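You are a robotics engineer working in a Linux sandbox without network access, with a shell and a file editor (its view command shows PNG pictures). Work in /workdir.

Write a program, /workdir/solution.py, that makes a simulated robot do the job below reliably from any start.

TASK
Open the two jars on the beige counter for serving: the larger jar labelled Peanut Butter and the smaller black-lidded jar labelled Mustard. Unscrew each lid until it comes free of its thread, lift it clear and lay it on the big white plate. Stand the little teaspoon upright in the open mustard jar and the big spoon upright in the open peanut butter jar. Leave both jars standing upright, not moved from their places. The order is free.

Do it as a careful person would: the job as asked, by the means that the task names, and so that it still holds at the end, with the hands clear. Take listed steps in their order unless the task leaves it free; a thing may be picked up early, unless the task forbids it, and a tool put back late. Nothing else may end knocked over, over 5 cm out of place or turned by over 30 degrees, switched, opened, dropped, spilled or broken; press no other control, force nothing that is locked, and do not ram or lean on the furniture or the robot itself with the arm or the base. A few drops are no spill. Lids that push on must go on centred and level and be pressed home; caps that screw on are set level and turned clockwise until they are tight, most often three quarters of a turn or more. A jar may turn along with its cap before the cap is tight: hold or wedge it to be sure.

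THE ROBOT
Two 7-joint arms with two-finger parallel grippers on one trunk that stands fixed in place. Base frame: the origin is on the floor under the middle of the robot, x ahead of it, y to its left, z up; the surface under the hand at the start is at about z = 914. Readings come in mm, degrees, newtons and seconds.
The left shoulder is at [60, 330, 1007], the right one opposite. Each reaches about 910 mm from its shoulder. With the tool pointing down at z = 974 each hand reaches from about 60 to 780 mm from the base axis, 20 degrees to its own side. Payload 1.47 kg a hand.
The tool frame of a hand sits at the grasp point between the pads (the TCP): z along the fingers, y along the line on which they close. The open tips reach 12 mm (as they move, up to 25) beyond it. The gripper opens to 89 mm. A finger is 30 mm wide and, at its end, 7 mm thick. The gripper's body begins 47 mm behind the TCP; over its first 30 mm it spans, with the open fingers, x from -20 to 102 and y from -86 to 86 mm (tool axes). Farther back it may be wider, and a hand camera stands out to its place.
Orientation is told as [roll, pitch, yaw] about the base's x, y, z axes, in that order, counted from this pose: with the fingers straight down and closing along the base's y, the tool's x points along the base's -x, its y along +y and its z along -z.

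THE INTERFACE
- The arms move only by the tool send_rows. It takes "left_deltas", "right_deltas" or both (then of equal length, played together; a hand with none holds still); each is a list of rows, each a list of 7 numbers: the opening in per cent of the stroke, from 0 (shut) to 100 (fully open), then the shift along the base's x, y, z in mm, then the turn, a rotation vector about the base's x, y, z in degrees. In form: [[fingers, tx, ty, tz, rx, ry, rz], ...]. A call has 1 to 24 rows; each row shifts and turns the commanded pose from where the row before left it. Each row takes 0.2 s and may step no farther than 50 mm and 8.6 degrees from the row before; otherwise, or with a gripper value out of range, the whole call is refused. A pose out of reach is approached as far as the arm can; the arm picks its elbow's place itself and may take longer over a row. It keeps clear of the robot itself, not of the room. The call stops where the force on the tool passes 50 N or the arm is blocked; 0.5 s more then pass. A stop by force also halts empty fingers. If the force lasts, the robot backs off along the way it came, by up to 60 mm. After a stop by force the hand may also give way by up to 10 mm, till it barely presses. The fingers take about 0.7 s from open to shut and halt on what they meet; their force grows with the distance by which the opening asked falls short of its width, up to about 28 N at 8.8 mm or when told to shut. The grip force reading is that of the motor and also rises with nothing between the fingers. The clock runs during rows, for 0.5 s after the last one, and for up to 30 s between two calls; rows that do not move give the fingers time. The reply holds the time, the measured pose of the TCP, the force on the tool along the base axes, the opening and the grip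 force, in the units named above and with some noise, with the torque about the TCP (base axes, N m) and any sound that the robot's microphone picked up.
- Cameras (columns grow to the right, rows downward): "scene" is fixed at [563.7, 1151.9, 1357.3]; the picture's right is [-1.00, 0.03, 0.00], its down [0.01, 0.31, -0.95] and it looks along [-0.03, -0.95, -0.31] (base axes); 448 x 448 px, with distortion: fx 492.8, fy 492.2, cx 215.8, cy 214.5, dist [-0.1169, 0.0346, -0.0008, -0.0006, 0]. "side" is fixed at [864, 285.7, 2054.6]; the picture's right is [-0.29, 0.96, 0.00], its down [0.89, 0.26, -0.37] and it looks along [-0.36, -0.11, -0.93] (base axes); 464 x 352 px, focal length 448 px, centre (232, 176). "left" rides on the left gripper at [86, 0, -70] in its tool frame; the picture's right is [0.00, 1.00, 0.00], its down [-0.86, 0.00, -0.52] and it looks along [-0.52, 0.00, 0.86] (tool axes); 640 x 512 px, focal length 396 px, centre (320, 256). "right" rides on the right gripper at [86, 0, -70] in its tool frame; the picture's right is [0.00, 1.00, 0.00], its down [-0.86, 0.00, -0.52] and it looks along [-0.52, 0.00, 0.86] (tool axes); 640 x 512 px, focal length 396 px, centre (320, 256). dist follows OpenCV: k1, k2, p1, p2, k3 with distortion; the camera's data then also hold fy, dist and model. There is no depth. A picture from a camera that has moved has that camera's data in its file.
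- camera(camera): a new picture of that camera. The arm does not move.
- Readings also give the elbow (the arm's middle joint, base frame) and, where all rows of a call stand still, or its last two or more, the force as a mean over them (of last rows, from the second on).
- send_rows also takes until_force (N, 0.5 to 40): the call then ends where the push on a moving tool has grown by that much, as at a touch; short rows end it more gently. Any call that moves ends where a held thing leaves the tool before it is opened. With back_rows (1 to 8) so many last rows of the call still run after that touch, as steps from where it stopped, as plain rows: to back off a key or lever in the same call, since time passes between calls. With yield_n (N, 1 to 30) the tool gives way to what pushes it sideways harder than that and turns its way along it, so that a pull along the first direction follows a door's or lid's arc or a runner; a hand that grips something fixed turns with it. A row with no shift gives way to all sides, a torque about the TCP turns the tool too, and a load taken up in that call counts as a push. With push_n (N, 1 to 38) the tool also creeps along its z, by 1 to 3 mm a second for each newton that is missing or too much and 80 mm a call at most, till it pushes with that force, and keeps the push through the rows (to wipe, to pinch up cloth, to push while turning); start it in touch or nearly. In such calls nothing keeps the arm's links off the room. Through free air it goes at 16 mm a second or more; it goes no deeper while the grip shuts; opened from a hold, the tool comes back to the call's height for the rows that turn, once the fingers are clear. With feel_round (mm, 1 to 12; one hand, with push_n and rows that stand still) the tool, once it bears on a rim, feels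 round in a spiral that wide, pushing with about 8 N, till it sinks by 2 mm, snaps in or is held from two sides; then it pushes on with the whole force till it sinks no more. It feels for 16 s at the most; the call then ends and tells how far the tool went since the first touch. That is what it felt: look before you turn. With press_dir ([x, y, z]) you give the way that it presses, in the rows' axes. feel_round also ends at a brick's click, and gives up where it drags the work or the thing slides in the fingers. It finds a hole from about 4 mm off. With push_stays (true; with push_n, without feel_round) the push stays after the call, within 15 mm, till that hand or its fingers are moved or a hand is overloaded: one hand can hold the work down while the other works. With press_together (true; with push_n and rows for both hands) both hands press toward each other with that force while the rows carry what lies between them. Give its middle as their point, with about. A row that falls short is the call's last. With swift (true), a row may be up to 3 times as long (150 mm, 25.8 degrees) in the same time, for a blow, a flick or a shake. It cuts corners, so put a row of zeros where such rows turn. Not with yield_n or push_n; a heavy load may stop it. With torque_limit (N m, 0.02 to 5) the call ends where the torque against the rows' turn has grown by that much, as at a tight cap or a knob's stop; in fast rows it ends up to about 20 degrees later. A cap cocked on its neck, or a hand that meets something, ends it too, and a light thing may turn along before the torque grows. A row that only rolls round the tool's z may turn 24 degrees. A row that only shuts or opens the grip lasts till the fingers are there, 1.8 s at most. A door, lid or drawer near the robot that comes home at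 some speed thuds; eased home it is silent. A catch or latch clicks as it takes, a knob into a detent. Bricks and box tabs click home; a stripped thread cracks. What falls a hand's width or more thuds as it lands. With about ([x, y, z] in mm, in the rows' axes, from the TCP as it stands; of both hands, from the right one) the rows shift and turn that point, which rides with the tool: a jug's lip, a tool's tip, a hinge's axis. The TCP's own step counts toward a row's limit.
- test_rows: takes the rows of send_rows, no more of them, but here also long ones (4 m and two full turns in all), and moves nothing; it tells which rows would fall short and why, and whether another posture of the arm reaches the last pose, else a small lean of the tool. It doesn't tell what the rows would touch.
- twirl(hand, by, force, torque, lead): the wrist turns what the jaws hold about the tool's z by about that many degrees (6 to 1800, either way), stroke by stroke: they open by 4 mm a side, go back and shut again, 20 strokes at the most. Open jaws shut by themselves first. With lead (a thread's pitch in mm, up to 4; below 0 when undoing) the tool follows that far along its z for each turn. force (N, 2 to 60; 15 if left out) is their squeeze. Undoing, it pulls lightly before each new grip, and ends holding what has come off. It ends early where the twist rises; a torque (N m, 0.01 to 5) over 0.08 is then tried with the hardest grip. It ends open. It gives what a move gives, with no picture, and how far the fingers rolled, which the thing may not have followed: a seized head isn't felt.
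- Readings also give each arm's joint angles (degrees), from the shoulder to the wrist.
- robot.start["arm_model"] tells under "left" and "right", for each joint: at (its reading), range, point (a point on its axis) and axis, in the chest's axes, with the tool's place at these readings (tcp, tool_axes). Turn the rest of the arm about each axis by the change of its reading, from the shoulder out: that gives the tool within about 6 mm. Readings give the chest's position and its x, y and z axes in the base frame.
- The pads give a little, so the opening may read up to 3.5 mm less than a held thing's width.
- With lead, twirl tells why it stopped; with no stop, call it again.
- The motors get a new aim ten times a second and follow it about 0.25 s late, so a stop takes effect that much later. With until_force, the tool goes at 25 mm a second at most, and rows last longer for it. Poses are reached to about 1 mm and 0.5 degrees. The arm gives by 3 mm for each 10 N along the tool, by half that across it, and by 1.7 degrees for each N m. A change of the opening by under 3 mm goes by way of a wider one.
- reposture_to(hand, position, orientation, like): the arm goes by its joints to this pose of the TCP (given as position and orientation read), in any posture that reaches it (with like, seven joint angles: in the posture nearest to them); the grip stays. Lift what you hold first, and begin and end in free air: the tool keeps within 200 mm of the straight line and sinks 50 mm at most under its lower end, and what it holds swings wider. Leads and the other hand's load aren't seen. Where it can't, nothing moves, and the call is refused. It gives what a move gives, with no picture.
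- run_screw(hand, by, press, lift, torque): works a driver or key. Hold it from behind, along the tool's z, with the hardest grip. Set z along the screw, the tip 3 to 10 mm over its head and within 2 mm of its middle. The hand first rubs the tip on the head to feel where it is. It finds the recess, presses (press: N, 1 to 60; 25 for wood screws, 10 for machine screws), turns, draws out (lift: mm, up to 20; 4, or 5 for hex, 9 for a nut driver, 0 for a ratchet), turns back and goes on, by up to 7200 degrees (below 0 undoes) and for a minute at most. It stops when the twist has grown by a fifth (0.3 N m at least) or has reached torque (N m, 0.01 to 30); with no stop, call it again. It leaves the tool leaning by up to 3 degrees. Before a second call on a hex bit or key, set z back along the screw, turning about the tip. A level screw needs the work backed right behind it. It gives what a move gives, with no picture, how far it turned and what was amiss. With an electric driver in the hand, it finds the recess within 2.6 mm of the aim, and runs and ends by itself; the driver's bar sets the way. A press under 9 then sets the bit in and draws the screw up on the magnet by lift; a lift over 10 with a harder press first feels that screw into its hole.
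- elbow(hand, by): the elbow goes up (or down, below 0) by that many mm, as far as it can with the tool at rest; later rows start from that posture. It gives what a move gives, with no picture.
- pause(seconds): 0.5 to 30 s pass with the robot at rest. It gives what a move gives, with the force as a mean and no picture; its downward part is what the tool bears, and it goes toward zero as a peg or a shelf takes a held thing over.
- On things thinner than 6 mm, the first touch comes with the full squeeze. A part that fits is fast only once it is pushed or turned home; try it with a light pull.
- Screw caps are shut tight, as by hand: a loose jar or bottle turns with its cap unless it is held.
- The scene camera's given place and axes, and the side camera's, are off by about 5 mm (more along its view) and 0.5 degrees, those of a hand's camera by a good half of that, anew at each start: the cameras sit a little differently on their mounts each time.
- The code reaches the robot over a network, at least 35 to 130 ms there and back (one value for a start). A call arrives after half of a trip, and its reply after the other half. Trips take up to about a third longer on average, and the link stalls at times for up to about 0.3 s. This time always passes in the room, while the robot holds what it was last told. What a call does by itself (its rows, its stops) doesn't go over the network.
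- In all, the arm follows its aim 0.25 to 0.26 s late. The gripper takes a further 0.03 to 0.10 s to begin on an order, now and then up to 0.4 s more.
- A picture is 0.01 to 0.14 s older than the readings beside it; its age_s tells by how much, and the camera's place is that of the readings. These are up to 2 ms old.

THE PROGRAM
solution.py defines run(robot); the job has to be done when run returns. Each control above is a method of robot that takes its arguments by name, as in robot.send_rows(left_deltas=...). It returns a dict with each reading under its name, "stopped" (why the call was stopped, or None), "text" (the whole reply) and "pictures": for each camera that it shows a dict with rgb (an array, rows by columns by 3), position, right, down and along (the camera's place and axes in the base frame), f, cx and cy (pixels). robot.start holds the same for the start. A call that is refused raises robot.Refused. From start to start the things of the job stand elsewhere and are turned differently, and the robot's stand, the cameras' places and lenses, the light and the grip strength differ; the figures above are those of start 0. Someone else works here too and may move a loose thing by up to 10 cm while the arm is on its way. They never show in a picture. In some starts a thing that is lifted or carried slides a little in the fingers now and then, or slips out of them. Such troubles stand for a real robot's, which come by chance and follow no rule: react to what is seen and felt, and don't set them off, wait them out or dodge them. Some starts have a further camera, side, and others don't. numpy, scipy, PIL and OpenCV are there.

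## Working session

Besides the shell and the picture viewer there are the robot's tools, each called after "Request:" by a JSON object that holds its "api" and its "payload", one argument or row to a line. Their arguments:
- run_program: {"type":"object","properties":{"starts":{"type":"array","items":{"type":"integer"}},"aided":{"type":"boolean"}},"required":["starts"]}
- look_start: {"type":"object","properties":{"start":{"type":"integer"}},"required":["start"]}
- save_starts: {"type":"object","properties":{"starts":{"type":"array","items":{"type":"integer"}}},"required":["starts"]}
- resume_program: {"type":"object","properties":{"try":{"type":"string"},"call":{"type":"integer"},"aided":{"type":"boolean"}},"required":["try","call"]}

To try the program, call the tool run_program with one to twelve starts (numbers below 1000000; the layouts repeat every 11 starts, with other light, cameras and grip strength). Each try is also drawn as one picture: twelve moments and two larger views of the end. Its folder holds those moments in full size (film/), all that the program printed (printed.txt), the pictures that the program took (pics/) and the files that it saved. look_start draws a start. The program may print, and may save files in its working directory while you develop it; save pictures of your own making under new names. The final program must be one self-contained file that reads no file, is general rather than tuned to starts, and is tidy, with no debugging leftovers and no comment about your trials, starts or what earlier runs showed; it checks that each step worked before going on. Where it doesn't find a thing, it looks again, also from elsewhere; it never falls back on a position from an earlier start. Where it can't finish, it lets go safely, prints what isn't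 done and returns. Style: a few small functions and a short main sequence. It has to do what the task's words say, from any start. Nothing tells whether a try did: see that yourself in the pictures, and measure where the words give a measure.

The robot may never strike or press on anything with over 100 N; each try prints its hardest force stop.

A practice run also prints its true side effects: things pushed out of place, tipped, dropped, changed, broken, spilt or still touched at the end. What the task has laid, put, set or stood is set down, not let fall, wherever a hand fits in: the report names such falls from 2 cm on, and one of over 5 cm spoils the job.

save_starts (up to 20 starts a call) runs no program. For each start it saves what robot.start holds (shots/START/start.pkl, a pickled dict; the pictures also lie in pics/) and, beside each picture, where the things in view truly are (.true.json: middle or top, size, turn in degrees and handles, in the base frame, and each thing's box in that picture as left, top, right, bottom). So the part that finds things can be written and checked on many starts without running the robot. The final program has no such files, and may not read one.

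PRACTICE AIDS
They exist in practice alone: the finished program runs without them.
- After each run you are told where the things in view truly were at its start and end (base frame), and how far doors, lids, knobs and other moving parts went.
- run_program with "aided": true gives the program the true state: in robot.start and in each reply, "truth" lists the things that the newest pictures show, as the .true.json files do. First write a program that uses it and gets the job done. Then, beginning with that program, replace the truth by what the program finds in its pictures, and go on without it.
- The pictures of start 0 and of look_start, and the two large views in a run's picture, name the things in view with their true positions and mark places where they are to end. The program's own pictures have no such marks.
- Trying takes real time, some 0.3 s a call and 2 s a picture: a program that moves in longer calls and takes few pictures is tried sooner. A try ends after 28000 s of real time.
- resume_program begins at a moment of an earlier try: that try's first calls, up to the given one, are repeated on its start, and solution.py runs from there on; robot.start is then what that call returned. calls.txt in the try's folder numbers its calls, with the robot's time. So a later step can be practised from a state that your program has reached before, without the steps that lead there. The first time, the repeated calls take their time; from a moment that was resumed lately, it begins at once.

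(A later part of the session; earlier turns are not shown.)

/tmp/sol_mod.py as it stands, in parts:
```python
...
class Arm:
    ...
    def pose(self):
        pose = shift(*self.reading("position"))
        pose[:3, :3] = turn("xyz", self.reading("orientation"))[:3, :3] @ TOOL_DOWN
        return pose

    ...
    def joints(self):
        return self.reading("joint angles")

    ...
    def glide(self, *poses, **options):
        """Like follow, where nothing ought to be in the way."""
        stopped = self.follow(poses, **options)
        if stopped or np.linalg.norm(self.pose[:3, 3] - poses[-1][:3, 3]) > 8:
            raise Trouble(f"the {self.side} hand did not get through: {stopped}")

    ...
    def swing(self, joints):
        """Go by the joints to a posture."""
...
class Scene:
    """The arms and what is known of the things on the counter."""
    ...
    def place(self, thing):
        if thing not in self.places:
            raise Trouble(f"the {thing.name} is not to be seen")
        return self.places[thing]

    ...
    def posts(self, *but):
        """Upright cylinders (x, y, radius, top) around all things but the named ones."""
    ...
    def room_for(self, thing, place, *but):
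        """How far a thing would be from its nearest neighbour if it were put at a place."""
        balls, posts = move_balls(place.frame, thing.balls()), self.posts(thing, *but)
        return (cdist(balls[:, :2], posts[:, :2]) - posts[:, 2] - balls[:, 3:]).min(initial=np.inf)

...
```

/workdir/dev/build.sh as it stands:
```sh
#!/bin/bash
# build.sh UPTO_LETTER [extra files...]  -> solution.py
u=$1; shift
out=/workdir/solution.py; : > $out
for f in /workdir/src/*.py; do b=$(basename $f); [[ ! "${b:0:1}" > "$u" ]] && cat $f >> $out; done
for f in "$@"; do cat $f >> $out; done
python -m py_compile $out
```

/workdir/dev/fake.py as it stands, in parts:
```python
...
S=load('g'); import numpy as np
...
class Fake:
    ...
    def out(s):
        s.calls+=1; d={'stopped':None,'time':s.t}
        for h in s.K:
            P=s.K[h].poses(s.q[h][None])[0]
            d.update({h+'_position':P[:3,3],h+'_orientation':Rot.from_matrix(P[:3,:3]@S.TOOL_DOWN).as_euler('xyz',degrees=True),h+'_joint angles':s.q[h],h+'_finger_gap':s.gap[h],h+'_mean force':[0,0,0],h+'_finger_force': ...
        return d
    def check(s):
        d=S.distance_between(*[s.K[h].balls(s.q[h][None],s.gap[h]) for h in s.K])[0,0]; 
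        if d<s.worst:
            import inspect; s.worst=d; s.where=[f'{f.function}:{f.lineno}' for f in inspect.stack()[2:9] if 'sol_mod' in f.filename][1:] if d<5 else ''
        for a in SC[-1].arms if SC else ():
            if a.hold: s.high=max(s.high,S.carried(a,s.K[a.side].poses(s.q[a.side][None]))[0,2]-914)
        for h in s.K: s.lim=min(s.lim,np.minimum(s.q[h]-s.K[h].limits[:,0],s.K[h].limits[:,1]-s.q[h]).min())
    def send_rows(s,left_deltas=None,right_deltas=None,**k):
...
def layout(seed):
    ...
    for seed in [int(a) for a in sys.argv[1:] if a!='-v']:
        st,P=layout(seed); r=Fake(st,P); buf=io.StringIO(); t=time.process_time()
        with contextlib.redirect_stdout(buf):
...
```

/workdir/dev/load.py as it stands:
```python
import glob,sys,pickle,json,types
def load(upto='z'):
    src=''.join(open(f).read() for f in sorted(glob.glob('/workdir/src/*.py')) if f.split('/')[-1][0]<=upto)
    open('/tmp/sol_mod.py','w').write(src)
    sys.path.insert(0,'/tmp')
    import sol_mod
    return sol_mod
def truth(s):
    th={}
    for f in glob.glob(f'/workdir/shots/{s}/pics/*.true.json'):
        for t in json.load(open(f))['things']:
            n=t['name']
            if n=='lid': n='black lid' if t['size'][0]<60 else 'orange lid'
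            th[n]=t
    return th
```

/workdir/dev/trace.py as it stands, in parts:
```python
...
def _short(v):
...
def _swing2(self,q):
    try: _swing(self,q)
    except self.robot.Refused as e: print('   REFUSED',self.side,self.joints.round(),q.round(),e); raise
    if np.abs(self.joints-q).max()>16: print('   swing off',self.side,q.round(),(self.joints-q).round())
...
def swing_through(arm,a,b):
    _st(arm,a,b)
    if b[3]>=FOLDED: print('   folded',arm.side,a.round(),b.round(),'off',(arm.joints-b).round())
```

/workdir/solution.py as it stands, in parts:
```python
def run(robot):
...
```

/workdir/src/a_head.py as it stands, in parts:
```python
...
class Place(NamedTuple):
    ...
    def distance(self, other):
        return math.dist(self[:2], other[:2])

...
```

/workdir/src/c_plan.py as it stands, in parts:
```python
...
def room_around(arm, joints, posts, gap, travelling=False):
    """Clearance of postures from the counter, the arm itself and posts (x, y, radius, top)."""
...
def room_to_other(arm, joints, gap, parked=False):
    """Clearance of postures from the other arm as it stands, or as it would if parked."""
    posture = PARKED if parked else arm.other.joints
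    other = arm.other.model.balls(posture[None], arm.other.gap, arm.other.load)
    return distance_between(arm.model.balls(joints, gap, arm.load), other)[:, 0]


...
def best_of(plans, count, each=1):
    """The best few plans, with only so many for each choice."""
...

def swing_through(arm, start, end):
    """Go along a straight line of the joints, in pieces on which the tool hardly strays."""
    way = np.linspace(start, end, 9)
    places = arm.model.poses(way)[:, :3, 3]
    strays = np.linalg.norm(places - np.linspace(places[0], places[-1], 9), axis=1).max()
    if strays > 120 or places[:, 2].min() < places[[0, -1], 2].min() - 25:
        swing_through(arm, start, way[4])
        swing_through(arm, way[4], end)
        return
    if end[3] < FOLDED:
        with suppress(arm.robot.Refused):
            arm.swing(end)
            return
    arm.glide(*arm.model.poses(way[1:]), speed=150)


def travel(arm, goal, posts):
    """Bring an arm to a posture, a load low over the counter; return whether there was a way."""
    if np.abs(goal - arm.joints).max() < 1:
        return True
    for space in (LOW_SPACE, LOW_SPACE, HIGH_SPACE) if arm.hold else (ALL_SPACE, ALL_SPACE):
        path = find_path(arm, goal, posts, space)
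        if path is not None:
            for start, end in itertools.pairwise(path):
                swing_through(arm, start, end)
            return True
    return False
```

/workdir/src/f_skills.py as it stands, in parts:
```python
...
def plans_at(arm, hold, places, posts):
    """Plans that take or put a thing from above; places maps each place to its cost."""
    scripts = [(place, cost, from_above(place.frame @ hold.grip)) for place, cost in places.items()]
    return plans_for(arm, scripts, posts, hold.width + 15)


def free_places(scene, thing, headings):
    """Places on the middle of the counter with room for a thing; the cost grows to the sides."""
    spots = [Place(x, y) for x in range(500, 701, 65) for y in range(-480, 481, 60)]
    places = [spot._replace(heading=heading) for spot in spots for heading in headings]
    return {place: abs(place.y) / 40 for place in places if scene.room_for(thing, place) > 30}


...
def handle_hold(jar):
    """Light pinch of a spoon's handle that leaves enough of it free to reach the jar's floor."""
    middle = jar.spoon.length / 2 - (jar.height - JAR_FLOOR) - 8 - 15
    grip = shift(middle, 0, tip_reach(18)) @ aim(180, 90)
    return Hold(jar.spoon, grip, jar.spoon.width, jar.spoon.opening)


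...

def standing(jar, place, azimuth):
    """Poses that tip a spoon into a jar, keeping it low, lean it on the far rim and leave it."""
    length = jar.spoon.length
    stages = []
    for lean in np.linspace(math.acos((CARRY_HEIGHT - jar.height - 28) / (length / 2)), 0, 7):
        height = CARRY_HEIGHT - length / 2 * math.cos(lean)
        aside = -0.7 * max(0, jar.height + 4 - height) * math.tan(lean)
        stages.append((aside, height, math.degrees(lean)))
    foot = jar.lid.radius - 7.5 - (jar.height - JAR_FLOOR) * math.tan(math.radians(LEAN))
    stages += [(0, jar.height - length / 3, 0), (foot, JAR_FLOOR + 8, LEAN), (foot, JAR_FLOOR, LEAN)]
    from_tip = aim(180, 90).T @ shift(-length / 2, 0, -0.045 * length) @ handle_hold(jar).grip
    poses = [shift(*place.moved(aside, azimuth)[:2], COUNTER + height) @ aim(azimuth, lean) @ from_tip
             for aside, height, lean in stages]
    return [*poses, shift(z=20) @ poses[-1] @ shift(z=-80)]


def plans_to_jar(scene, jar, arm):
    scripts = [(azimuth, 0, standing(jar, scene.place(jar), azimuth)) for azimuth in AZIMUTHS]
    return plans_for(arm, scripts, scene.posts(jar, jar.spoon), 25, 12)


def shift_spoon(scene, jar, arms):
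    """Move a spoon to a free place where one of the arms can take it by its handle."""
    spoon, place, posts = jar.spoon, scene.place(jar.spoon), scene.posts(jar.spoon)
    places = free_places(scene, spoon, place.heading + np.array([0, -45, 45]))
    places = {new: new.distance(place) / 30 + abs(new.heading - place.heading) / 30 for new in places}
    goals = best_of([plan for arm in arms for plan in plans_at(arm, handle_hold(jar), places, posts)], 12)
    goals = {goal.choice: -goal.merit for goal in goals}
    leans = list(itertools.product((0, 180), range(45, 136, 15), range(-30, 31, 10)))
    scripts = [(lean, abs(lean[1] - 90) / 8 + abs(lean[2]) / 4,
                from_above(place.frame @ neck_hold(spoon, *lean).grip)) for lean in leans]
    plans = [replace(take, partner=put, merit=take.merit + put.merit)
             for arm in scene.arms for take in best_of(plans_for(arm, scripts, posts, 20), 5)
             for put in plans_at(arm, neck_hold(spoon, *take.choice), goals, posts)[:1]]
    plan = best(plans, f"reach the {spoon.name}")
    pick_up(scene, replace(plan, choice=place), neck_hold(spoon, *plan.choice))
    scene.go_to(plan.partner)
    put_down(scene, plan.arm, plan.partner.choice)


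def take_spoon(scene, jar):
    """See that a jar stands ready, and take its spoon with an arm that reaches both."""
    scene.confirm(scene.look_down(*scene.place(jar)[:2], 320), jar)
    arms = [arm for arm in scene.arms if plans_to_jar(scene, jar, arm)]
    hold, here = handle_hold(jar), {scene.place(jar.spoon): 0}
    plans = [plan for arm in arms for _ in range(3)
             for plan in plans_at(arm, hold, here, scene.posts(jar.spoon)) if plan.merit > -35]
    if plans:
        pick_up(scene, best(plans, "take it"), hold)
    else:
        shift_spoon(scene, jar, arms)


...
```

```bash
cd /workdir; cat >> dev/trace.py <<'E'
_ptj=plans_to_jar
def plans_to_jar(scene,jar,arm):
    r=_ptj(scene,jar,arm)
    if arm.hold and r: print('   to jar',_short(r[0]),r[0].joints[0].round(),r[0].joints[-1].round())
    return r
E
(python dev/fake.py 0 1 2 3 4 5 -v > /tmp/f1.txt 2>&1 &) ; python dev/fake.py 9 6 7 8 10 -v > /tmp/f2.txt 2>&1; sleep 30; cat /tmp/f1.txt /tmp/f2.txt | grep "seed\|to jar\|folded" | cut -c1-150
```

```text
seed 0 lids [True, True] spoons 2 time 248 calls 147 cpu 25 armroom 16 limit 31  high 152 aside 0 shift 0 {}
   to jar <left 270 merit -7.6> [ 62.  15. -12.  87.  28.  54. -50.] [  51.   -6.  -21.  136.  103.   61. -132.]
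   to jar <left 255 merit -1.6> [ 30.   7.   1.  90.   8.  81. -75.] [  -3.   23.  -14.   97.   71.  115. -127.]
seed 1 lids [True, True] spoons 2 time 263 calls 160 cpu 26 armroom 11 limit 28  high 152 aside 0 shift 0 {}
   to jar <right 285 merit -1.4> [ 29. -18.  -4. 118. -33.  87. 105.] [ 45.  17.  16. 107. -56. 123. 139.]
   to jar <left 75 merit -1.4> [-17.  35.  22.  51. -21.  93.  75.] [ 23.  33.  16.  83. -81. 110. 120.]
seed 2 lids [True, True] spoons 2 time 237 calls 141 cpu 23 armroom 15 limit 26  high 155 aside 0 shift 0 {}
   to jar <right 105 merit -2.4> [ -10.  -25.    5.  123.   33.   94. -112.] [ -24.   17.  -15.  107.   49.  128. -144.]
   to jar <left 210 merit -1.7> [ 57.  22.  15.  70.   3.  87. -79.] [  17.   45.   20.   66.   59.  109. -113.]
seed 3 lids [True, True] spoons 2 time 244 calls 145 cpu 18 armroom 9 limit 11  high 159 aside 0 shift 0 {}
   folded right [ 10.  -5.   9. 107. -12.  48.  24.] [-29. -32.  22. 134.  12.  77. 132.] off [ 16.   2. -13.   0.  -7.  -1.   7.]
   to jar <right 300 merit -1.4> [ 20.  24.  -1.  71. -32.  80.  83.] [ 49.  33.  -3.  86. -73. 100. 121.]
   to jar <left 90 merit -2.0> [ 10.   3. -18.  95.  -8.  82.  83.] [ 41.  31.  -5.  85. -62. 118. 124.]
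seed 4 lids [True, True] spoons 2 time 240 calls 143 cpu 21 armroom 8 limit 32  high 152 aside 0 shift 0 {}
   to jar <left 45 merit -3.2> [ 18.   6.  14.  95. -35.  74.  85.] [ 42.  18.  25. 108. -78. 106. 130.]
   to jar <left 300 merit -7.0> [-12.  22.  35.  75.  -7.  81. -39.] [ -36.   -6.    6.  133.   85.   85. -127.]
seed 5 lids [True, True] spoons 2 time 277 calls 163 cpu 39 armroom 13 limit 23  high 152 aside 0 shift 0 {}
   to jar <right 270 merit -1.5> [ 40. -15. -23. 114. -37.  92. 111.] [ 52.  22.  -8. 101. -53. 120. 134.]
   folded left [-35. -25.   0.  75.   0. 100. -40.] [ 29. -32. -16. 130. -20.  52.  22.] off [-54.  -3.  41.   0.  38.  -0. -29.]
   to jar <left 75 merit -1.8> [-8.  3.  4. 94. -8. 80. 72.] [ 23.  18.  25. 104. -71. 116. 130.]
seed 9 lids [True, True] spoons 2 time 252 calls 152 cpu 24 armroom 12 limit 16  high 152 aside 0 shift 0 {}
   to jar <right 270 merit -1.6> [-10.  11.  20.  87. -36.  89. 102.] [ 23.  40.  19.  76. -74. 124. 126.]
   to jar <left 240 merit -2.5> [ 39.   2.  17.  97.   7.  78. -65.] [  17.    8.  -13.  116.   70.  107. -130.]
seed 6 lids [True, True] spoons 2 time 251 calls 151 cpu 27 armroom 16 limit 12  high 152 aside 0 shift 0 {}
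   to jar <right 285 merit -1.9> [ 41.  -4.  -6. 103. -31.  93. 112.] [ 62.  36.   2.  80. -57. 128. 131.]
   to jar <left 60 merit -2.2> [12.  4. -6. 93. -8. 79. 68.] [ 39.  13.  19. 110. -71. 110. 129.]
seed 7 lids [True, True] spoons 2 time 276 calls 159 cpu 35 armroom 16 limit 32  high 159 aside 0 shift 0 {}
   to jar <right 120 merit -1.3> [  8. -13.  22. 113.  38.  81. -97.] [  -5.   12.    2.  114.   62.  111. -134.]
   to jar <left 225 merit -4.0> [ 20. -19.  20. 115.  15.  84. -97.] [  -2.   25.   -4.   91.   55.  129. -134.]
seed 8 lids [True, True] spoons 2 time 262 calls 163 cpu 29 armroom 13 limit 14  high 152 aside 0 shift 0 {}
   to jar <right 300 merit -1.8> [ 29.  -8.  -2. 110. -34.  79.  94.] [ 48.  16.  17. 110. -66. 114. 134.]
   to jar <right 90 merit -1.2> [ 17.  23.   6.  68.   6.  86. -67.] [ -21.   25.    1.   94.   73.  103. -122.]
seed 10 lids [True, True] spoons 2 time 276 calls 166 cpu 24 armroom 12 limit 18  high 152 aside 0 shift 0 {}
   to jar <right 285 merit -2.5> [ 44. -20.  -4. 118. -31.  96. 116.] [ 60.  24.  11.  96. -50. 131. 142.]
   to jar <left 240 merit -1.6> [  6. -10.  20. 107.  12.  83. -96.] [ -20.   33.    4.   80.   57.  127. -127.]
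```

```bash
cd /workdir; python - <<'E'
def between(f,a,b,new):
    s=open(f).read(); i=s.index(a); j=s.index(b,i); open(f,'w').write(s[:i]+new+s[j:])
between('src/c_plan.py','def swing_through','def travel','''def swing_through(arm, start, end):
    """Go along a straight line of the joints, in pieces that the robot takes as they are."""
    way = np.linspace(start, end, 9)
    poses = arm.model.poses(way)
    places = poses[:, :3, 3]
    strays = np.linalg.norm(places - np.linspace(places[0], places[-1], 9), axis=1).max()
    if strays < 120 and places[:, 2].min() > places[[0, -1], 2].min() - 25 and end[3] < FOLDED:
        with suppress(arm.robot.Refused):
            arm.swing(end)
            return
    if np.abs(end - start).max() > 20:
        swing_through(arm, start, way[4])
        swing_through(arm, way[4], end)
    else:
        arm.glide(*poses[4::4], speed=150)


''')
s=open('dev/trace.py').read()
s=s.replace("if b[3]>=FOLDED: print","if b[3]>=FOLDED and np.abs(arm.joints-b).max()>8: print").replace("    if arm.hold and r: print('   to jar'","    if arm.hold and r and r[0].merit<-8: print('   to jar'").replace("except self.robot.Refused as e: print('   REFUSED',self.side,self.joints.round(),q.round(),e); raise","except self.robot.Refused as e: print('   REFUSED',self.side); raise")
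open('dev/trace.py','w').write(s)
E
(python dev/fake.py 0 1 2 3 4 5 $(seq 11 22) > /tmp/f1.txt 2>&1 &) ; python dev/fake.py 6 7 8 9 10 $(seq 23 36) > /tmp/f2.txt 2>&1; sleep 5; cat /tmp/f1.txt /tmp/f2.txt | cut -c1-220 | sed 's/aside 0 shift 0//'
```

```text
seed 0 lids [True, True] spoons 2 time 248 calls 147 cpu 25 armroom 16 limit 31  high 152  {}
seed 1 lids [True, True] spoons 2 time 263 calls 160 cpu 24 armroom 11 limit 28  high 152  {}
seed 2 lids [True, True] spoons 2 time 237 calls 141 cpu 23 armroom 15 limit 26  high 155  {}
seed 3 lids [True, True] spoons 2 time 244 calls 148 cpu 21 armroom 9 limit 11  high 159  {}
seed 4 lids [True, True] spoons 2 time 240 calls 143 cpu 23 armroom 8 limit 32  high 152  {}
seed 5 lids [True, True] spoons 2 time 276 calls 165 cpu 42 armroom 13 limit 23  high 152  {}
seed 11 lids [True, True] spoons 2 time 260 calls 161 cpu 27 armroom 13 limit 32  high 152  {}
seed 12 lids [True, False] spoons 1 time 255 calls 174 cpu 58 armroom 15 limit 28  high 154  {'there is no way to unscrew the orange lid': 8}
seed 13 lids [True, True] spoons 2 time 246 calls 145 cpu 25 armroom 16 limit 24  high 152  {}
seed 14 lids [True, True] spoons 2 time 241 calls 147 cpu 16 armroom 9 limit 10  high 155  {}
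seed 15 lids [True, True] spoons 2 time 245 calls 146 cpu 21 armroom 13 limit 15  high 152  {}
seed 16 lids [True, True] spoons 2 time 260 calls 159 cpu 24 armroom 16 limit 21  high 152  {}
seed 17 lids [True, True] spoons 2 time 246 calls 148 cpu 20 armroom 11 limit 17  high 155  {}
seed 18 lids [True, True] spoons 2 time 274 calls 166 cpu 28 armroom 16 limit 16  high 158  {}
seed 19 lids [True, True] spoons 1 time 301 calls 199 cpu 40 armroom 8 limit 31  high 152  {'there is no way to reach the big spoon': 8}
seed 20 lids [True, True] spoons 2 time 237 calls 142 cpu 25 armroom 8 limit 17  high 154  {}
seed 21 lids [True, True] spoons 2 time 265 calls 159 cpu 37 armroom 12 limit 13  high 154  {}
seed 22 lids [True, True] spoons 2 time 234 calls 142 cpu 24 armroom 15 limit 32  high 159  {}
seed 6 lids [True, True] spoons 2 time 248 calls 148 cpu 27 armroom 15 limit 12  high 152  {}
seed 7 lids [True, True] spoons 2 time 273 calls 157 cpu 31 armroom 16 limit 32  high 152  {}
seed 8 lids [True, True] spoons 2 time 267 calls 166 cpu 27 armroom 13 limit 14  high 152  {}
seed 9 lids [True, True] spoons 2 time 246 calls 146 cpu 22 armroom 11 limit 0  high 159  {}
seed 10 lids [True, True] spoons 2 time 261 calls 161 cpu 29 armroom 12 limit 14  high 152  {}
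seed 23 lids [True, True] spoons 2 time 264 calls 163 cpu 27 armroom 15 limit 32  high 152  {}
seed 24 lids [True, True] spoons 2 time 268 calls 163 cpu 33 armroom 13 limit 13  high 153  {}
seed 25 lids [True, True] spoons 2 time 244 calls 143 cpu 18 armroom 9 limit 12  high 159  {}
seed 26 lids [True, True] spoons 2 time 244 calls 144 cpu 24 armroom 10 limit 21  high 152  {}
seed 27 lids [True, True] spoons 2 time 288 calls 177 cpu 22 armroom 16 limit 20  high 152  {}
seed 28 lids [True, True] spoons 2 time 270 calls 163 cpu 19 armroom 13 limit 12  high 154  {}
seed 29 lids [True, True] spoons 2 time 271 calls 160 cpu 38 armroom 16 limit 32  high 156  {}
seed 30 lids [True, True] spoons 2 time 256 calls 158 cpu 18 armroom 10 limit 25  high 152  {}
seed 31 lids [True, True] spoons 2 time 245 calls 146 cpu 22 armroom 11 limit 19  high 152  {}
seed 32 lids [True, True] spoons 2 time 255 calls 157 cpu 18 armroom 16 limit 33  high 152  {}
seed 33 lids [True, True] spoons 2 time 245 calls 148 cpu 21 armroom 15 limit 28  high 154  {}
seed 34 lids [True, False] spoons 1 time 258 calls 177 cpu 73 armroom 16 limit 30  high 152  {'there is no way to unscrew the orange lid': 8}
seed 35 lids [True, True] spoons 2 time 260 calls 160 cpu 29 armroom 15 limit 16  high 155  {}
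seed 36 lids [True, True] spoons 2 time 240 calls 145 cpu 21 armroom 8 limit 29  high 152  {}
```

```bash
cd /workdir; python - <<'E'
s=open('/workdir/dev/fake.py').read()
s=s.replace("        for h in s.K: s.lim=min(s.lim,np.minimum(s.q[h]-s.K[h].limits[:,0],s.K[h].limits[:,1]-s.q[h]).min())","""        for h in s.K:
            l=np.minimum(s.q[h]-s.K[h].limits[:,0],s.K[h].limits[:,1]-s.q[h]).min()
            if l<min(3,s.lim):
                import inspect; s.where=(h,s.q[h].round(),[f'{f.function}:{f.lineno}' for f in inspect.stack()[2:9] if 'sol_mod' in f.filename][1:])
            s.lim=min(s.lim,l)""")
s=s.replace("s.where=[f'{f.function}:{f.lineno}' for f in inspect.stack()[2:9] if 'sol_mod' in f.filename][1:] if d<5 else ''","s.where=[f'{f.function}:{f.lineno}' for f in inspect.stack()[2:9] if 'sol_mod' in f.filename][1:] if d<5 else getattr(s,'where','')")
s=s.replace("st,P=layout(seed); r=Fake(st,P); buf","S.RNG=np.random.default_rng(seed); st,P=layout(seed); r=Fake(st,P); buf")
open('/workdir/dev/fake.py','w').write(s)
E
cat > /tmp/dbg.py <<'E'
import sys; sys.path.insert(0,'/workdir/dev')
import fake; from fake import *
import warnings; warnings.simplefilter('ignore')
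for k in range(4):
    S.RNG=np.random.default_rng(100+k)
    st,P=layout(9); r=Fake(st,P)
    with contextlib.redirect_stdout(io.StringIO()): S.run(r)
    print(r.lim,r.where)
E
(python /tmp/dbg.py > /tmp/f1.txt &); python dev/fake.py 19 -v | cut -c1-420 | head -20; sleep 60; cat /tmp/f1.txt
```

```text
seed 19 lids [True, True] spoons 1 time 311 calls 203 cpu 46 armroom 8 limit 31  high 152 aside 0 shift 0 {'there is no way to reach the big spoon': 8}
{'peanut butter jar': [686.0, -246.0, 0.0, 0.0], 'plate': [697.0, 12.0, 0.0, 0.0], 'mustard jar': [422.0, -139.0, 0.0, 0.0], 'teaspoon': [446.0, -499.0, 0.0, 150.0], 'big spoon': [611.0, 340.0, 0.0, -25.0], 'black lid': [422.0, -139.0, 76.0, 0.0], 'orange lid': [686.0, -246.0, 93.0, 0.0]}
[20] plan_unscrewing mustard jar -> <left [300, 60] merit -27.5><right [120, 16] merit -16.9> cpu 8.6 
[85] put_down left [728.0, 44.0, 6.0, 345.0] ->  cpu 0.1 z 1038.5 gap 89.0
[85] plan_unscrewing peanut butter jar -> <right [255, 105] merit -89.8><left [270, 16] merit -43.4> cpu 6.2 
[155] put_down right [678.0, -15.0, 6.0, 255.0] ->  cpu 0.1 z 1032.2 gap 89.0
[167] pick_up <right [446.0, -499.0, 0.0, 150.0] merit -1.8> hold teaspoon ->  cpu 0.3 
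[188] stand_spoon mustard jar right ->  cpu 1.1 z 1055.7 gap 89.0
Trouble: there is no way to reach the big spoon
Trouble: there is no way to reach the big spoon
Trouble: there is no way to reach the big spoon
Trouble: there is no way to reach the big spoon
Trouble: there is no way to reach the big spoon
Trouble: there is no way to reach the big spoon
Trouble: there is no way to reach the big spoon
Trouble: there is no way to reach the big spoon
Not done: the big spoon does not stand in the peanut butter jar
```

```bash
cd /workdir; cat /tmp/f1.txt; python - <<'E'
def sub(f,a,b,n=1):
    s=open(f).read(); assert s.count(a)>=1,(f,a); open(f,'w').write(s.replace(a,b) if n==0 else s.replace(a,b,n))
F='src/f_skills.py'
sub(F,"place.heading + np.array([0, -45, 45]))","place.heading + np.array([0, -45, 45, -90, 90]))")
sub(F,"""    goals = best_of([plan for arm in arms for plan in plans_at(arm, handle_hold(jar), places, posts)], 12)
    goals = {goal.choice: -goal.merit for goal in goals}
""","""    goals = [plan for arm in arms for plan in plans_at(arm, handle_hold(jar), places, posts)]
    goals = {goal.choice: -goal.merit for goal in best_of(goals, 150) if goal.merit > -30}
""")
E
python dev/fake.py 19 1 -v | cut -c1-220 | grep "seed\|spoon" | head -20
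```

```text
seed 19 lids [True, True] spoons 1 time 311 calls 203 cpu 40 armroom 8 limit 31  high 152 aside 0 shift 0 {'there is no way to reach the big spoon': 8}
{'peanut butter jar': [686.0, -246.0, 0.0, 0.0], 'plate': [697.0, 12.0, 0.0, 0.0], 'mustard jar': [422.0, -139.0, 0.0, 0.0], 'teaspoon': [446.0, -499.0, 0.0, 150.0], 'big spoon': [611.0, 340.0, 0.0, -25.0], 'black lid': 
[167] pick_up <right [446.0, -499.0, 0.0, 150.0] merit -1.8> hold teaspoon ->  cpu 0.2 
[188] stand_spoon mustard jar right ->  cpu 0.6 z 1055.7 gap 89.0
Trouble: there is no way to reach the big spoon
Trouble: there is no way to reach the big spoon
Trouble: there is no way to reach the big spoon
Trouble: there is no way to reach the big spoon
Trouble: there is no way to reach the big spoon
Trouble: there is no way to reach the big spoon
Trouble: there is no way to reach the big spoon
Trouble: there is no way to reach the big spoon
Not done: the big spoon does not stand in the peanut butter jar
seed 1 lids [True, True] spoons 2 time 263 calls 162 cpu 29 armroom 11 limit 28  high 152 aside 0 shift 0 {}
{'peanut butter jar': [651.0, 298.0, 0.0, 0.0], 'plate': [689.0, 30.0, 0.0, 0.0], 'mustard jar': [423.0, -221.0, 0.0, 0.0], 'teaspoon': [565.0, -275.0, 0.0, 46.0], 'big spoon': [801.0, 497.0, 0.0, -90.0], 'black lid': [4
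[168] pick_up <right [565.0, -275.0, 0.0, 46.0] merit -2.7> hold teaspoon ->  cpu 0.5 
[188] stand_spoon mustard jar right ->  cpu 1.0 z 1055.7 gap 89.0
[199] pick_up <left [801.0, 497.0, 0.0, -90.0] merit -17.3><left [630.0, 480.0, 0.0, -90.0] merit -8.6> hold big spoon ->  cpu 0.3 
[219] pick_up <left [630.0, 480.0, 0.0, -90.0] merit -1.3> hold big spoon ->  cpu 0.3 
[245] stand_spoon peanut butter jar left ->  cpu 1.3 z 1079.2 gap 89.0
```

```bash
cd /workdir; cat /tmp/f1.txt; cat > /tmp/dbg2.py <<'E'
import sys; sys.path.insert(0,'/workdir/dev')
import fake; from fake import *
import warnings; warnings.simplefilter('ignore')
st,P=layout(19); r=Fake(st,P); sc=S.Scene(r); sc.places={k:v for k,v in P.items() if 'lid' not in k.name and k.name!='teaspoon'}
j=S.PEANUT
arms=[a for a in sc.arms if S.plans_to_jar(sc,j,a)]; print([a.side for a in arms])
pl=S.free_places(sc,j.spoon,P[j.spoon].heading+np.array([0,-45,45,-90,90])); print(len(pl),sorted({p[:2] for p in pl}))
for a in sc.arms:
    g=S.best_of(S.plans_at(a,S.handle_hold(j),{p:0 for p in pl},sc.posts(j.spoon)),300); print(a.side,sorted({(*p.choice[:2],) for p in g if p.merit>-30}))
E
python /tmp/dbg2.py
```

```text
16.567383240228253 
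12.624294922697146 
16.476727629299887 
17.35367074007175 
[]
185 [(500, -480), (500, -420), (500, -360), (500, -300), (500, -240), (500, -180), (500, -60), (500, 0), (500, 60), (500, 120), (500, 180), (500, 240), (500, 300), (500, 360), (500, 420), (500, 480), (565, -480), (565, -420), (565, -360), (565, -300), (565, -240), (565, -180), (565, 180), (565, 240), (565, 300), (565, 360), (565, 420), (565, 480), (630, -480), (630, -420), (630, -360), (630, 180), (630, 240), (630, 300), (630, 360), (630, 420), (630, 480), (695, -480), (695, -420), (695, -360), (695, 240), (695, 300), (695, 360), (695, 420), (695, 480)]
left [(500, -60), (500, 0), (500, 60), (500, 120), (500, 180), (500, 240), (500, 300), (500, 360), (500, 420), (500, 480), (565, 180), (565, 240), (565, 300), (565, 360), (565, 420), (565, 480), (630, 180), (630, 240), (630, 300), (630, 360), (630, 420), (630, 480), (695, 240), (695, 300), (695, 360), (695, 420), (695, 480)]
right [(500, -480), (500, -420), (500, -360), (500, -300), (500, -240), (500, -60), (500, 0), (500, 60), (500, 120), (500, 180), (565, -480), (565, -420), (565, -360), (565, -300), (565, -240), (565, -180), (630, -480), (630, -420), (630, -360), (695, -480), (695, -420), (695, -360)]
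```

```bash
cd /workdir; python - <<'E'
def sub(f,a,b,n=1):
    s=open(f).read(); assert s.count(a)>=1,(f,a); open(f,'w').write(s.replace(a,b) if n==0 else s.replace(a,b,n))
F='src/f_skills.py'
sub(F,'''def standing(jar, place, azimuth):
    """Poses that tip a spoon into a jar, keeping it low, lean it on the far rim and leave it."""
    length = jar.spoon.length
    stages = []
    for lean in np.linspace(math.acos((CARRY_HEIGHT - jar.height - 28) / (length / 2)), 0, 7):
        height = CARRY_HEIGHT - length / 2 * math.cos(lean)
''','''def standing(jar, place, azimuth, steepness):
    """Poses that tip a spoon into a jar, lean it on the far side of the rim and leave it.

    Steepness is the cosine of the spoon's first lean; its middle keeps its height as it turns.
    """
    length, stages = jar.spoon.length, []
    for lean in np.linspace(math.acos(steepness), 0, 7):
        height = jar.height + 28 + length / 2 * (steepness - math.cos(lean))
''')
sub(F,'''    scripts = [(azimuth, 0, standing(jar, scene.place(jar), azimuth)) for azimuth in AZIMUTHS]''','''    """Plans to stand the spoon; it comes in low and flat where the arm reaches that far."""
    flat = (CARRY_HEIGHT - jar.height - 28) / (jar.spoon.length / 2)
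    scripts = [((azimuth, steepness), cost, standing(jar, scene.place(jar), azimuth, steepness))
               for azimuth in AZIMUTHS for steepness, cost in ((flat, 0), (flat + 0.3, 20), (1, 30))]''')
sub(F,'''    arms = [arm for arm in scene.arms if plans_to_jar(scene, jar, arm)]
''','''    merits = {arm: plan.merit for arm in scene.arms for plan in plans_to_jar(scene, jar, arm)[:1]}
    arms = [arm for arm in merits if merits[arm] > max(merits.values()) - 15]
''')
E
(python dev/fake.py 0 1 2 3 4 5 $(seq 37 45) > /tmp/f1.txt 2>&1 &) ; python dev/fake.py 19 6 7 8 9 10 $(seq 46 55) > /tmp/f2.txt 2>&1; sleep 5; cat /tmp/f1.txt /tmp/f2.txt | cut -c1-320 | sed 's/aside 0 shift 0//'
```

```text
seed 0 lids [True, True] spoons 2 time 248 calls 147 cpu 31 armroom 16 limit 31  high 152  {}
seed 1 lids [True, True] spoons 2 time 265 calls 163 cpu 29 armroom 11 limit 28  high 152  {}
seed 2 lids [True, True] spoons 2 time 247 calls 147 cpu 26 armroom 15 limit 18  high 154  {}
seed 3 lids [True, True] spoons 2 time 241 calls 148 cpu 23 armroom 13 limit 12  high 155  {}
seed 4 lids [True, True] spoons 2 time 242 calls 143 cpu 22 armroom 8 limit 32  high 152  {}
seed 5 lids [True, True] spoons 2 time 266 calls 160 cpu 30 armroom 16 limit 22  high 152  {}
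seed 37 lids [True, False] spoons 1 time 257 calls 177 cpu 58 armroom 11 limit 37  high 152  {'there is no way to unscrew the orange lid': 8}
seed 38 lids [True, True] spoons 2 time 289 calls 176 cpu 40 armroom 15 limit 26  high 152  {}
seed 39 lids [True, True] spoons 2 time 244 calls 146 cpu 32 armroom 15 limit 6  high 152  {}
seed 40 lids [True, True] spoons 2 time 250 calls 146 cpu 25 armroom 15 limit 34  high 157  {}
seed 41 lids [True, True] spoons 2 time 268 calls 164 cpu 24 armroom 13 limit 32  high 152  {}
seed 42 lids [True, True] spoons 2 time 259 calls 162 cpu 29 armroom 12 limit 40  high 155  {}
seed 43 lids [True, True] spoons 2 time 265 calls 161 cpu 32 armroom 15 limit 26  high 152  {}
seed 44 lids [True, True] spoons 2 time 258 calls 159 cpu 29 armroom 15 limit 32  high 152  {}
seed 45 lids [True, True] spoons 2 time 264 calls 163 cpu 28 armroom 13 limit 26  high 152  {}
seed 19 lids [True, True] spoons 2 time 244 calls 147 cpu 26 armroom 8 limit 25  high 239  {}
seed 6 lids [True, True] spoons 2 time 249 calls 148 cpu 27 armroom 16 limit 12  high 152  {}
seed 7 lids [True, True] spoons 2 time 273 calls 158 cpu 40 armroom 16 limit 32  high 160  {}
seed 8 lids [True, True] spoons 2 time 273 calls 164 cpu 26 armroom 11 limit 15  high 152  {}
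seed 9 lids [True, True] spoons 2 time 250 calls 150 cpu 24 armroom 12 limit 19  high 152  {}
seed 10 lids [True, True] spoons 2 time 261 calls 160 cpu 39 armroom 10 limit 13  high 463  {}
seed 46 lids [True, True] spoons 2 time 237 calls 143 cpu 25 armroom 15 limit 19  high 154  {}
seed 47 lids [True, True] spoons 2 time 251 calls 149 cpu 24 armroom 9 limit 12  high 154  {}
seed 48 lids [True, True] spoons 2 time 239 calls 144 cpu 25 armroom 8 limit 23  high 157  {}
seed 49 lids [True, True] spoons 2 time 290 calls 178 cpu 41 armroom 13 limit 17  high 154  {}
seed 50 lids [True, True] spoons 2 time 267 calls 159 cpu 27 armroom 15 limit 32  high 156  {}
seed 51 lids [True, True] spoons 2 time 281 calls 162 cpu 34 armroom 13 limit 32  high 160  {}
seed 52 lids [True, True] spoons 1 time 326 calls 216 cpu 49 armroom 13 limit 13  high 152  {'there is no way to reach the big spoon': 8}
seed 53 lids [True, True] spoons 2 time 241 calls 146 cpu 20 armroom 10 limit 12  high 158  {}
seed 54 lids [True, True] spoons 2 time 274 calls 163 cpu 34 armroom 12 limit 12  high 152  {}
seed 55 lids [True, True] spoons 2 time 245 calls 147 cpu 32 armroom 16 limit 15  high 152  {}
```

```bash
cd /workdir; cat > /tmp/dbg.py <<'E'
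import sys; sys.path.insert(0,'/workdir/dev')
import fake; from fake import *
import warnings; warnings.simplefilter('ignore')
_t=S.travel
def travel(arm,goal,posts):
    q0=arm.joints; r=_t(arm,goal,posts)
    if arm.hold: print('      travel',arm.side,q0.round(),goal.round(),r,'high %.0f'%arm.robot.high, arm.pose[:3,3].round())
    return r
S.travel=travel
seed=int(sys.argv[1]); S.RNG=np.random.default_rng(seed)
st,P=layout(seed); r=Fake(st,P); print({k.name:np.round(v).tolist() for k,v in P.items()}); S.run(r)
E
(python /tmp/dbg.py 10 > /tmp/f1.txt &); python /tmp/dbg.py 52 | cut -c1-330 | head -14; sleep 5; cut -c1-200 /tmp/f1.txt
```

```text
{'peanut butter jar': [601.0, -205.0, 0.0, 0.0], 'plate': [652.0, 82.0, 0.0, 0.0], 'mustard jar': [473.0, -172.0, 0.0, 0.0], 'teaspoon': [368.0, -441.0, 0.0, -24.0], 'big spoon': [658.0, 382.0, 0.0, -177.0], 'black lid': [473.0, -172.0, 76.0, 0.0], 'orange lid': [601.0, -205.0, 93.0, 0.0]}
[16] plan_unscrewing mustard jar -> <right [150, 60] merit -31.0><left [340, 16] merit -17.6> cpu 7.1 
      travel right [   8.   20.   10.   75.    6.  114. -160.] [ 43.  39. -19.  60.  37.  63. -56.] True high 145 [ 642.  122. 1038.]
[86] put_down right [643.0, 125.0, 6.0, 75.0] ->  cpu 0.1 z 1038.5 gap 89.0
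[86] plan_unscrewing peanut butter jar -> <right [90, 60] merit -27.0><left [270, 16] merit -16.3> cpu 5.6 
      travel right [  15.   30.  -23.   62.   36.  107. -121.] [ 40.  36. -25.  65.  44.  74. -79.] True high 151 [ 637.   51. 1034.]
[154] put_down right [637.0, 52.0, 6.0, 90.0] ->  cpu 0.1 z 1034.1 gap 89.0
   folded right [ 25. -34.  -9. 131. -22.  73. -33.] [ 24. -35. -11. 132. -22.  74. -47.] off [ 8. -1. -6. -0. -4.  2.  4.]
   folded right [ 26. -33.  -7. 130. -23.  72. -19.] [ 24. -35. -11. 132. -22.  74. -47.] off [ 8. -1. -6. -0. -4.  2.  4.]
   folded right [ 28. -31.  -3. 128. -24.  70.   8.] [ 24. -35. -11. 132. -22.  74. -47.] off [ 8. -1. -6. -0. -4.  2.  4.]
   folded right [ 32. -27.   4. 125. -26.  66.  63.] [ 24. -35. -11. 132. -22.  74. -47.] off [ 8. -1. -6. -0. -4.  2.  4.]
   folded right [ 24. -35. -11. 132. -22.  74. -47.] [ 23. -36. -13. 133. -21.  75. -60.] off [11. -2. -8. -1. -5.  3.  5.]
   folded right [ 23. -36. -13. 133. -21.  75. -60.] [ 22. -37. -15. 134. -21.  76. -74.] off [14. -3. -9. -1. -7.  3.  7.]
   folded right [ 24. -35. -11. 132. -22.  74. -47.] [ 22. -37. -15. 134. -21.  76. -74.] off [14. -3. -9. -1. -7.  3.  7.]
{'peanut butter jar': [486.0, 204.0, 0.0, 0.0], 'plate': [807.0, -20.0, 0.0, 0.0], 'mustard jar': [367.0, -151.0, 0.0, 0.0], 'teaspoon': [732.0, -381.0, 0.0, 168.0], 'big spoon': [640.0, 327.0, 0.0, 5
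[16] plan_unscrewing mustard jar -> <right [165, 45] merit -34.5><left [340, 24] merit -14.2> cpu 5.9 
      travel right [  -5.   18.   36.   85.    3.  124. -161.] [-35. -25.   0.  75.   0. 100. -40.] True high 463 [ 327. -517. 1399.]
      travel right [-35. -25.   0.  75.   0. 100. -40.] [ 23.  49. -16.  52.  46.  46. -51.] True high 463 [ 830.  -59. 1038.]
[89] put_down right [836.0, -54.0, 6.0, 45.0] ->  cpu 0.1 z 1038.0 gap 89.0
[89] plan_unscrewing peanut butter jar -> <right [75, 60] merit -22.3><left [260, 10] merit -9.8> cpu 4.7 
      travel right [ 44.  31.  -1.  64.  28.  72. -68.] [ 32.  48. -12.  46.  -5.  59.  28.] True high 463 [ 773.  -15. 1034.]
[152] put_down right [774.0, -15.0, 6.0, 0.0] ->  cpu 0.1 z 1034.1 gap 89.0
[166] pick_up <right [732.0, -381.0, 0.0, 168.0] merit -10.4><right [630.0, -360.0, 0.0, 168.0] merit -6.7> hold teaspoon ->  cpu 0.3 
      travel right [-9. 27.  7. 75. -6. 64. 11.] [  5.   5.  -7. 104.  -2.  55.  11.] True high 463 [ 624. -359. 1032.]
[174] put_down right [630.0, -360.0, 0.0, 168.0] ->  cpu 0.1 z 1032.0 gap 89.0
[186] pick_up <right [630.0, -360.0, 0.0, 168.0] merit -1.7> hold teaspoon ->  cpu 0.3 
      travel right [-21.  29.  25.  70. -12.  83.  15.] [ 32. -20.   6. 119. -28.  94. 113.] True high 463 [ 387. -226. 1101.]
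[206] stand_spoon mustard jar right ->  cpu 1.1 z 1055.7 gap 89.0
[223] pick_up <left [640.0, 327.0, 0.0, 54.0] merit -5.0> hold big spoon ->  cpu 0.2 
      travel left [   8.   17.   -6.   86.    2.   78. -124.] [  4. -10.  22. 107.  12.  83. -96.] True high 463 [ 423.   96. 1087.]
[243] stand_spoon peanut butter jar left ->  cpu 1.1 z 1079.2 gap 89.0
The job is done.
```

```bash
cd /workdir; python /tmp/dbg.py 52 | grep -v folded | cut -c1-230 | sed -n '8,14p'; cat > /tmp/dbg3.py <<'E'
import sys; sys.path.insert(0,'/workdir/dev')
import fake; from fake import *
import warnings; warnings.simplefilter('ignore')
_t=S.travel
CASES=[]
_f=S.find_path
def fp(arm,goal,posts,space):
    t=time.process_time(); r=_f(arm,goal,posts,space)
    if r is None:
        CASES.append((seed,arm.side,dict(arm.readings),[a.hold and (a.hold.thing.name,*a.hold[1:]) for a in(arm,arm.other)],goal,posts,space))
        print('FAIL',seed,arm.side,bool(arm.hold),arm.joints.round(),goal.round(),S.room_to_other(arm,np.array([arm.joints,goal]),arm.gap).round(),S.room_around(arm,np.array([arm.joints,goal]),posts,arm.gap,True).round(),'cpu %.1f'%(time.process_time()-t),flush=True)
    return r
S.find_path=fp
for seed in map(int,sys.argv[2:]):
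    S.RNG=np.random.default_rng(seed)
    st,P=layout(seed); r=Fake(st,P); buf=io.StringIO()
    with contextlib.redirect_stdout(buf): S.run(r)
    print('\n'.join(l for l in buf.getvalue().splitlines() if l.startswith('FAIL')))
pickle.dump(CASES,open(sys.argv[1],'wb'))
E
(python /tmp/dbg3.py /tmp/c1.pkl 0 1 2 3 4 5 > /tmp/f1.txt &); python /tmp/dbg3.py /tmp/c2.pkl 10 6 7 8 9 21 | grep .; sleep 10; grep . /tmp/f1.txt
```

```text
[179] pick_up <right [368.0, -441.0, 0.0, -24.0] merit -17.4> hold teaspoon ->  cpu 0.2 
      travel right [  47.  -58.  -42.  136.  -35.   93. -136.] [ 30.  -8.  -3. 110. -34.  79.  94.] True high 151 [ 512. -240. 1101.]
[202] stand_spoon mustard jar right ->  cpu 1.0 z 1055.7 gap 89.0
Trouble: there is no way to reach the big spoon
Trouble: there is no way to reach the big spoon
Trouble: there is no way to reach the big spoon
Trouble: there is no way to reach the big spoon
FAIL 10 left False [110.  16. -20. 118. 101. -56. -54.] [-35. -25.   0.  75.   0. 100. -40.] [ 48. 398.] [51. 51.] cpu 7.9
FAIL 10 left False [110.  16. -20. 118. 101. -56. -54.] [-35. -25.   0.  75.   0. 100. -40.] [ 48. 398.] [51. 51.] cpu 7.7
FAIL 7 left True [ 42.  -8.  17. 116. -27.  58.  71.] [ 11.  33.   6.  71. -14.  48.  22.] [ 53. 233.] [19. 51.] cpu 5.3
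```

```bash
cd /workdir; python - <<'E'
def sub(f,a,b,n=1):
    s=open(f).read(); assert s.count(a)>=1,(f,a); open(f,'w').write(s.replace(a,b) if n==0 else s.replace(a,b,n))
F='src/f_skills.py'
sub(F,"for x in range(500, 701, 65) for y","for x in range(450, 701, 60) for y")
sub(F,"""    return {place: abs(place.y) / 40 for place in places if scene.room_for(thing, place) > 30}""","""    return {place: place.distance((570, 0)) / 40
            for place in places if scene.room_for(thing, place) > 30}""")
sub(F,"the cost grows to the sides","the cost grows outward")
E
python dev/fake.py 52 | cut -c1-200; dev/build.sh g dev/st0.py dev/aided.py dev/trace.py
```

```text
seed 52 lids [True, True] spoons 2 time 277 calls 174 cpu 31 armroom 13 limit 13  high 152 aside 0 shift 0 {}
```

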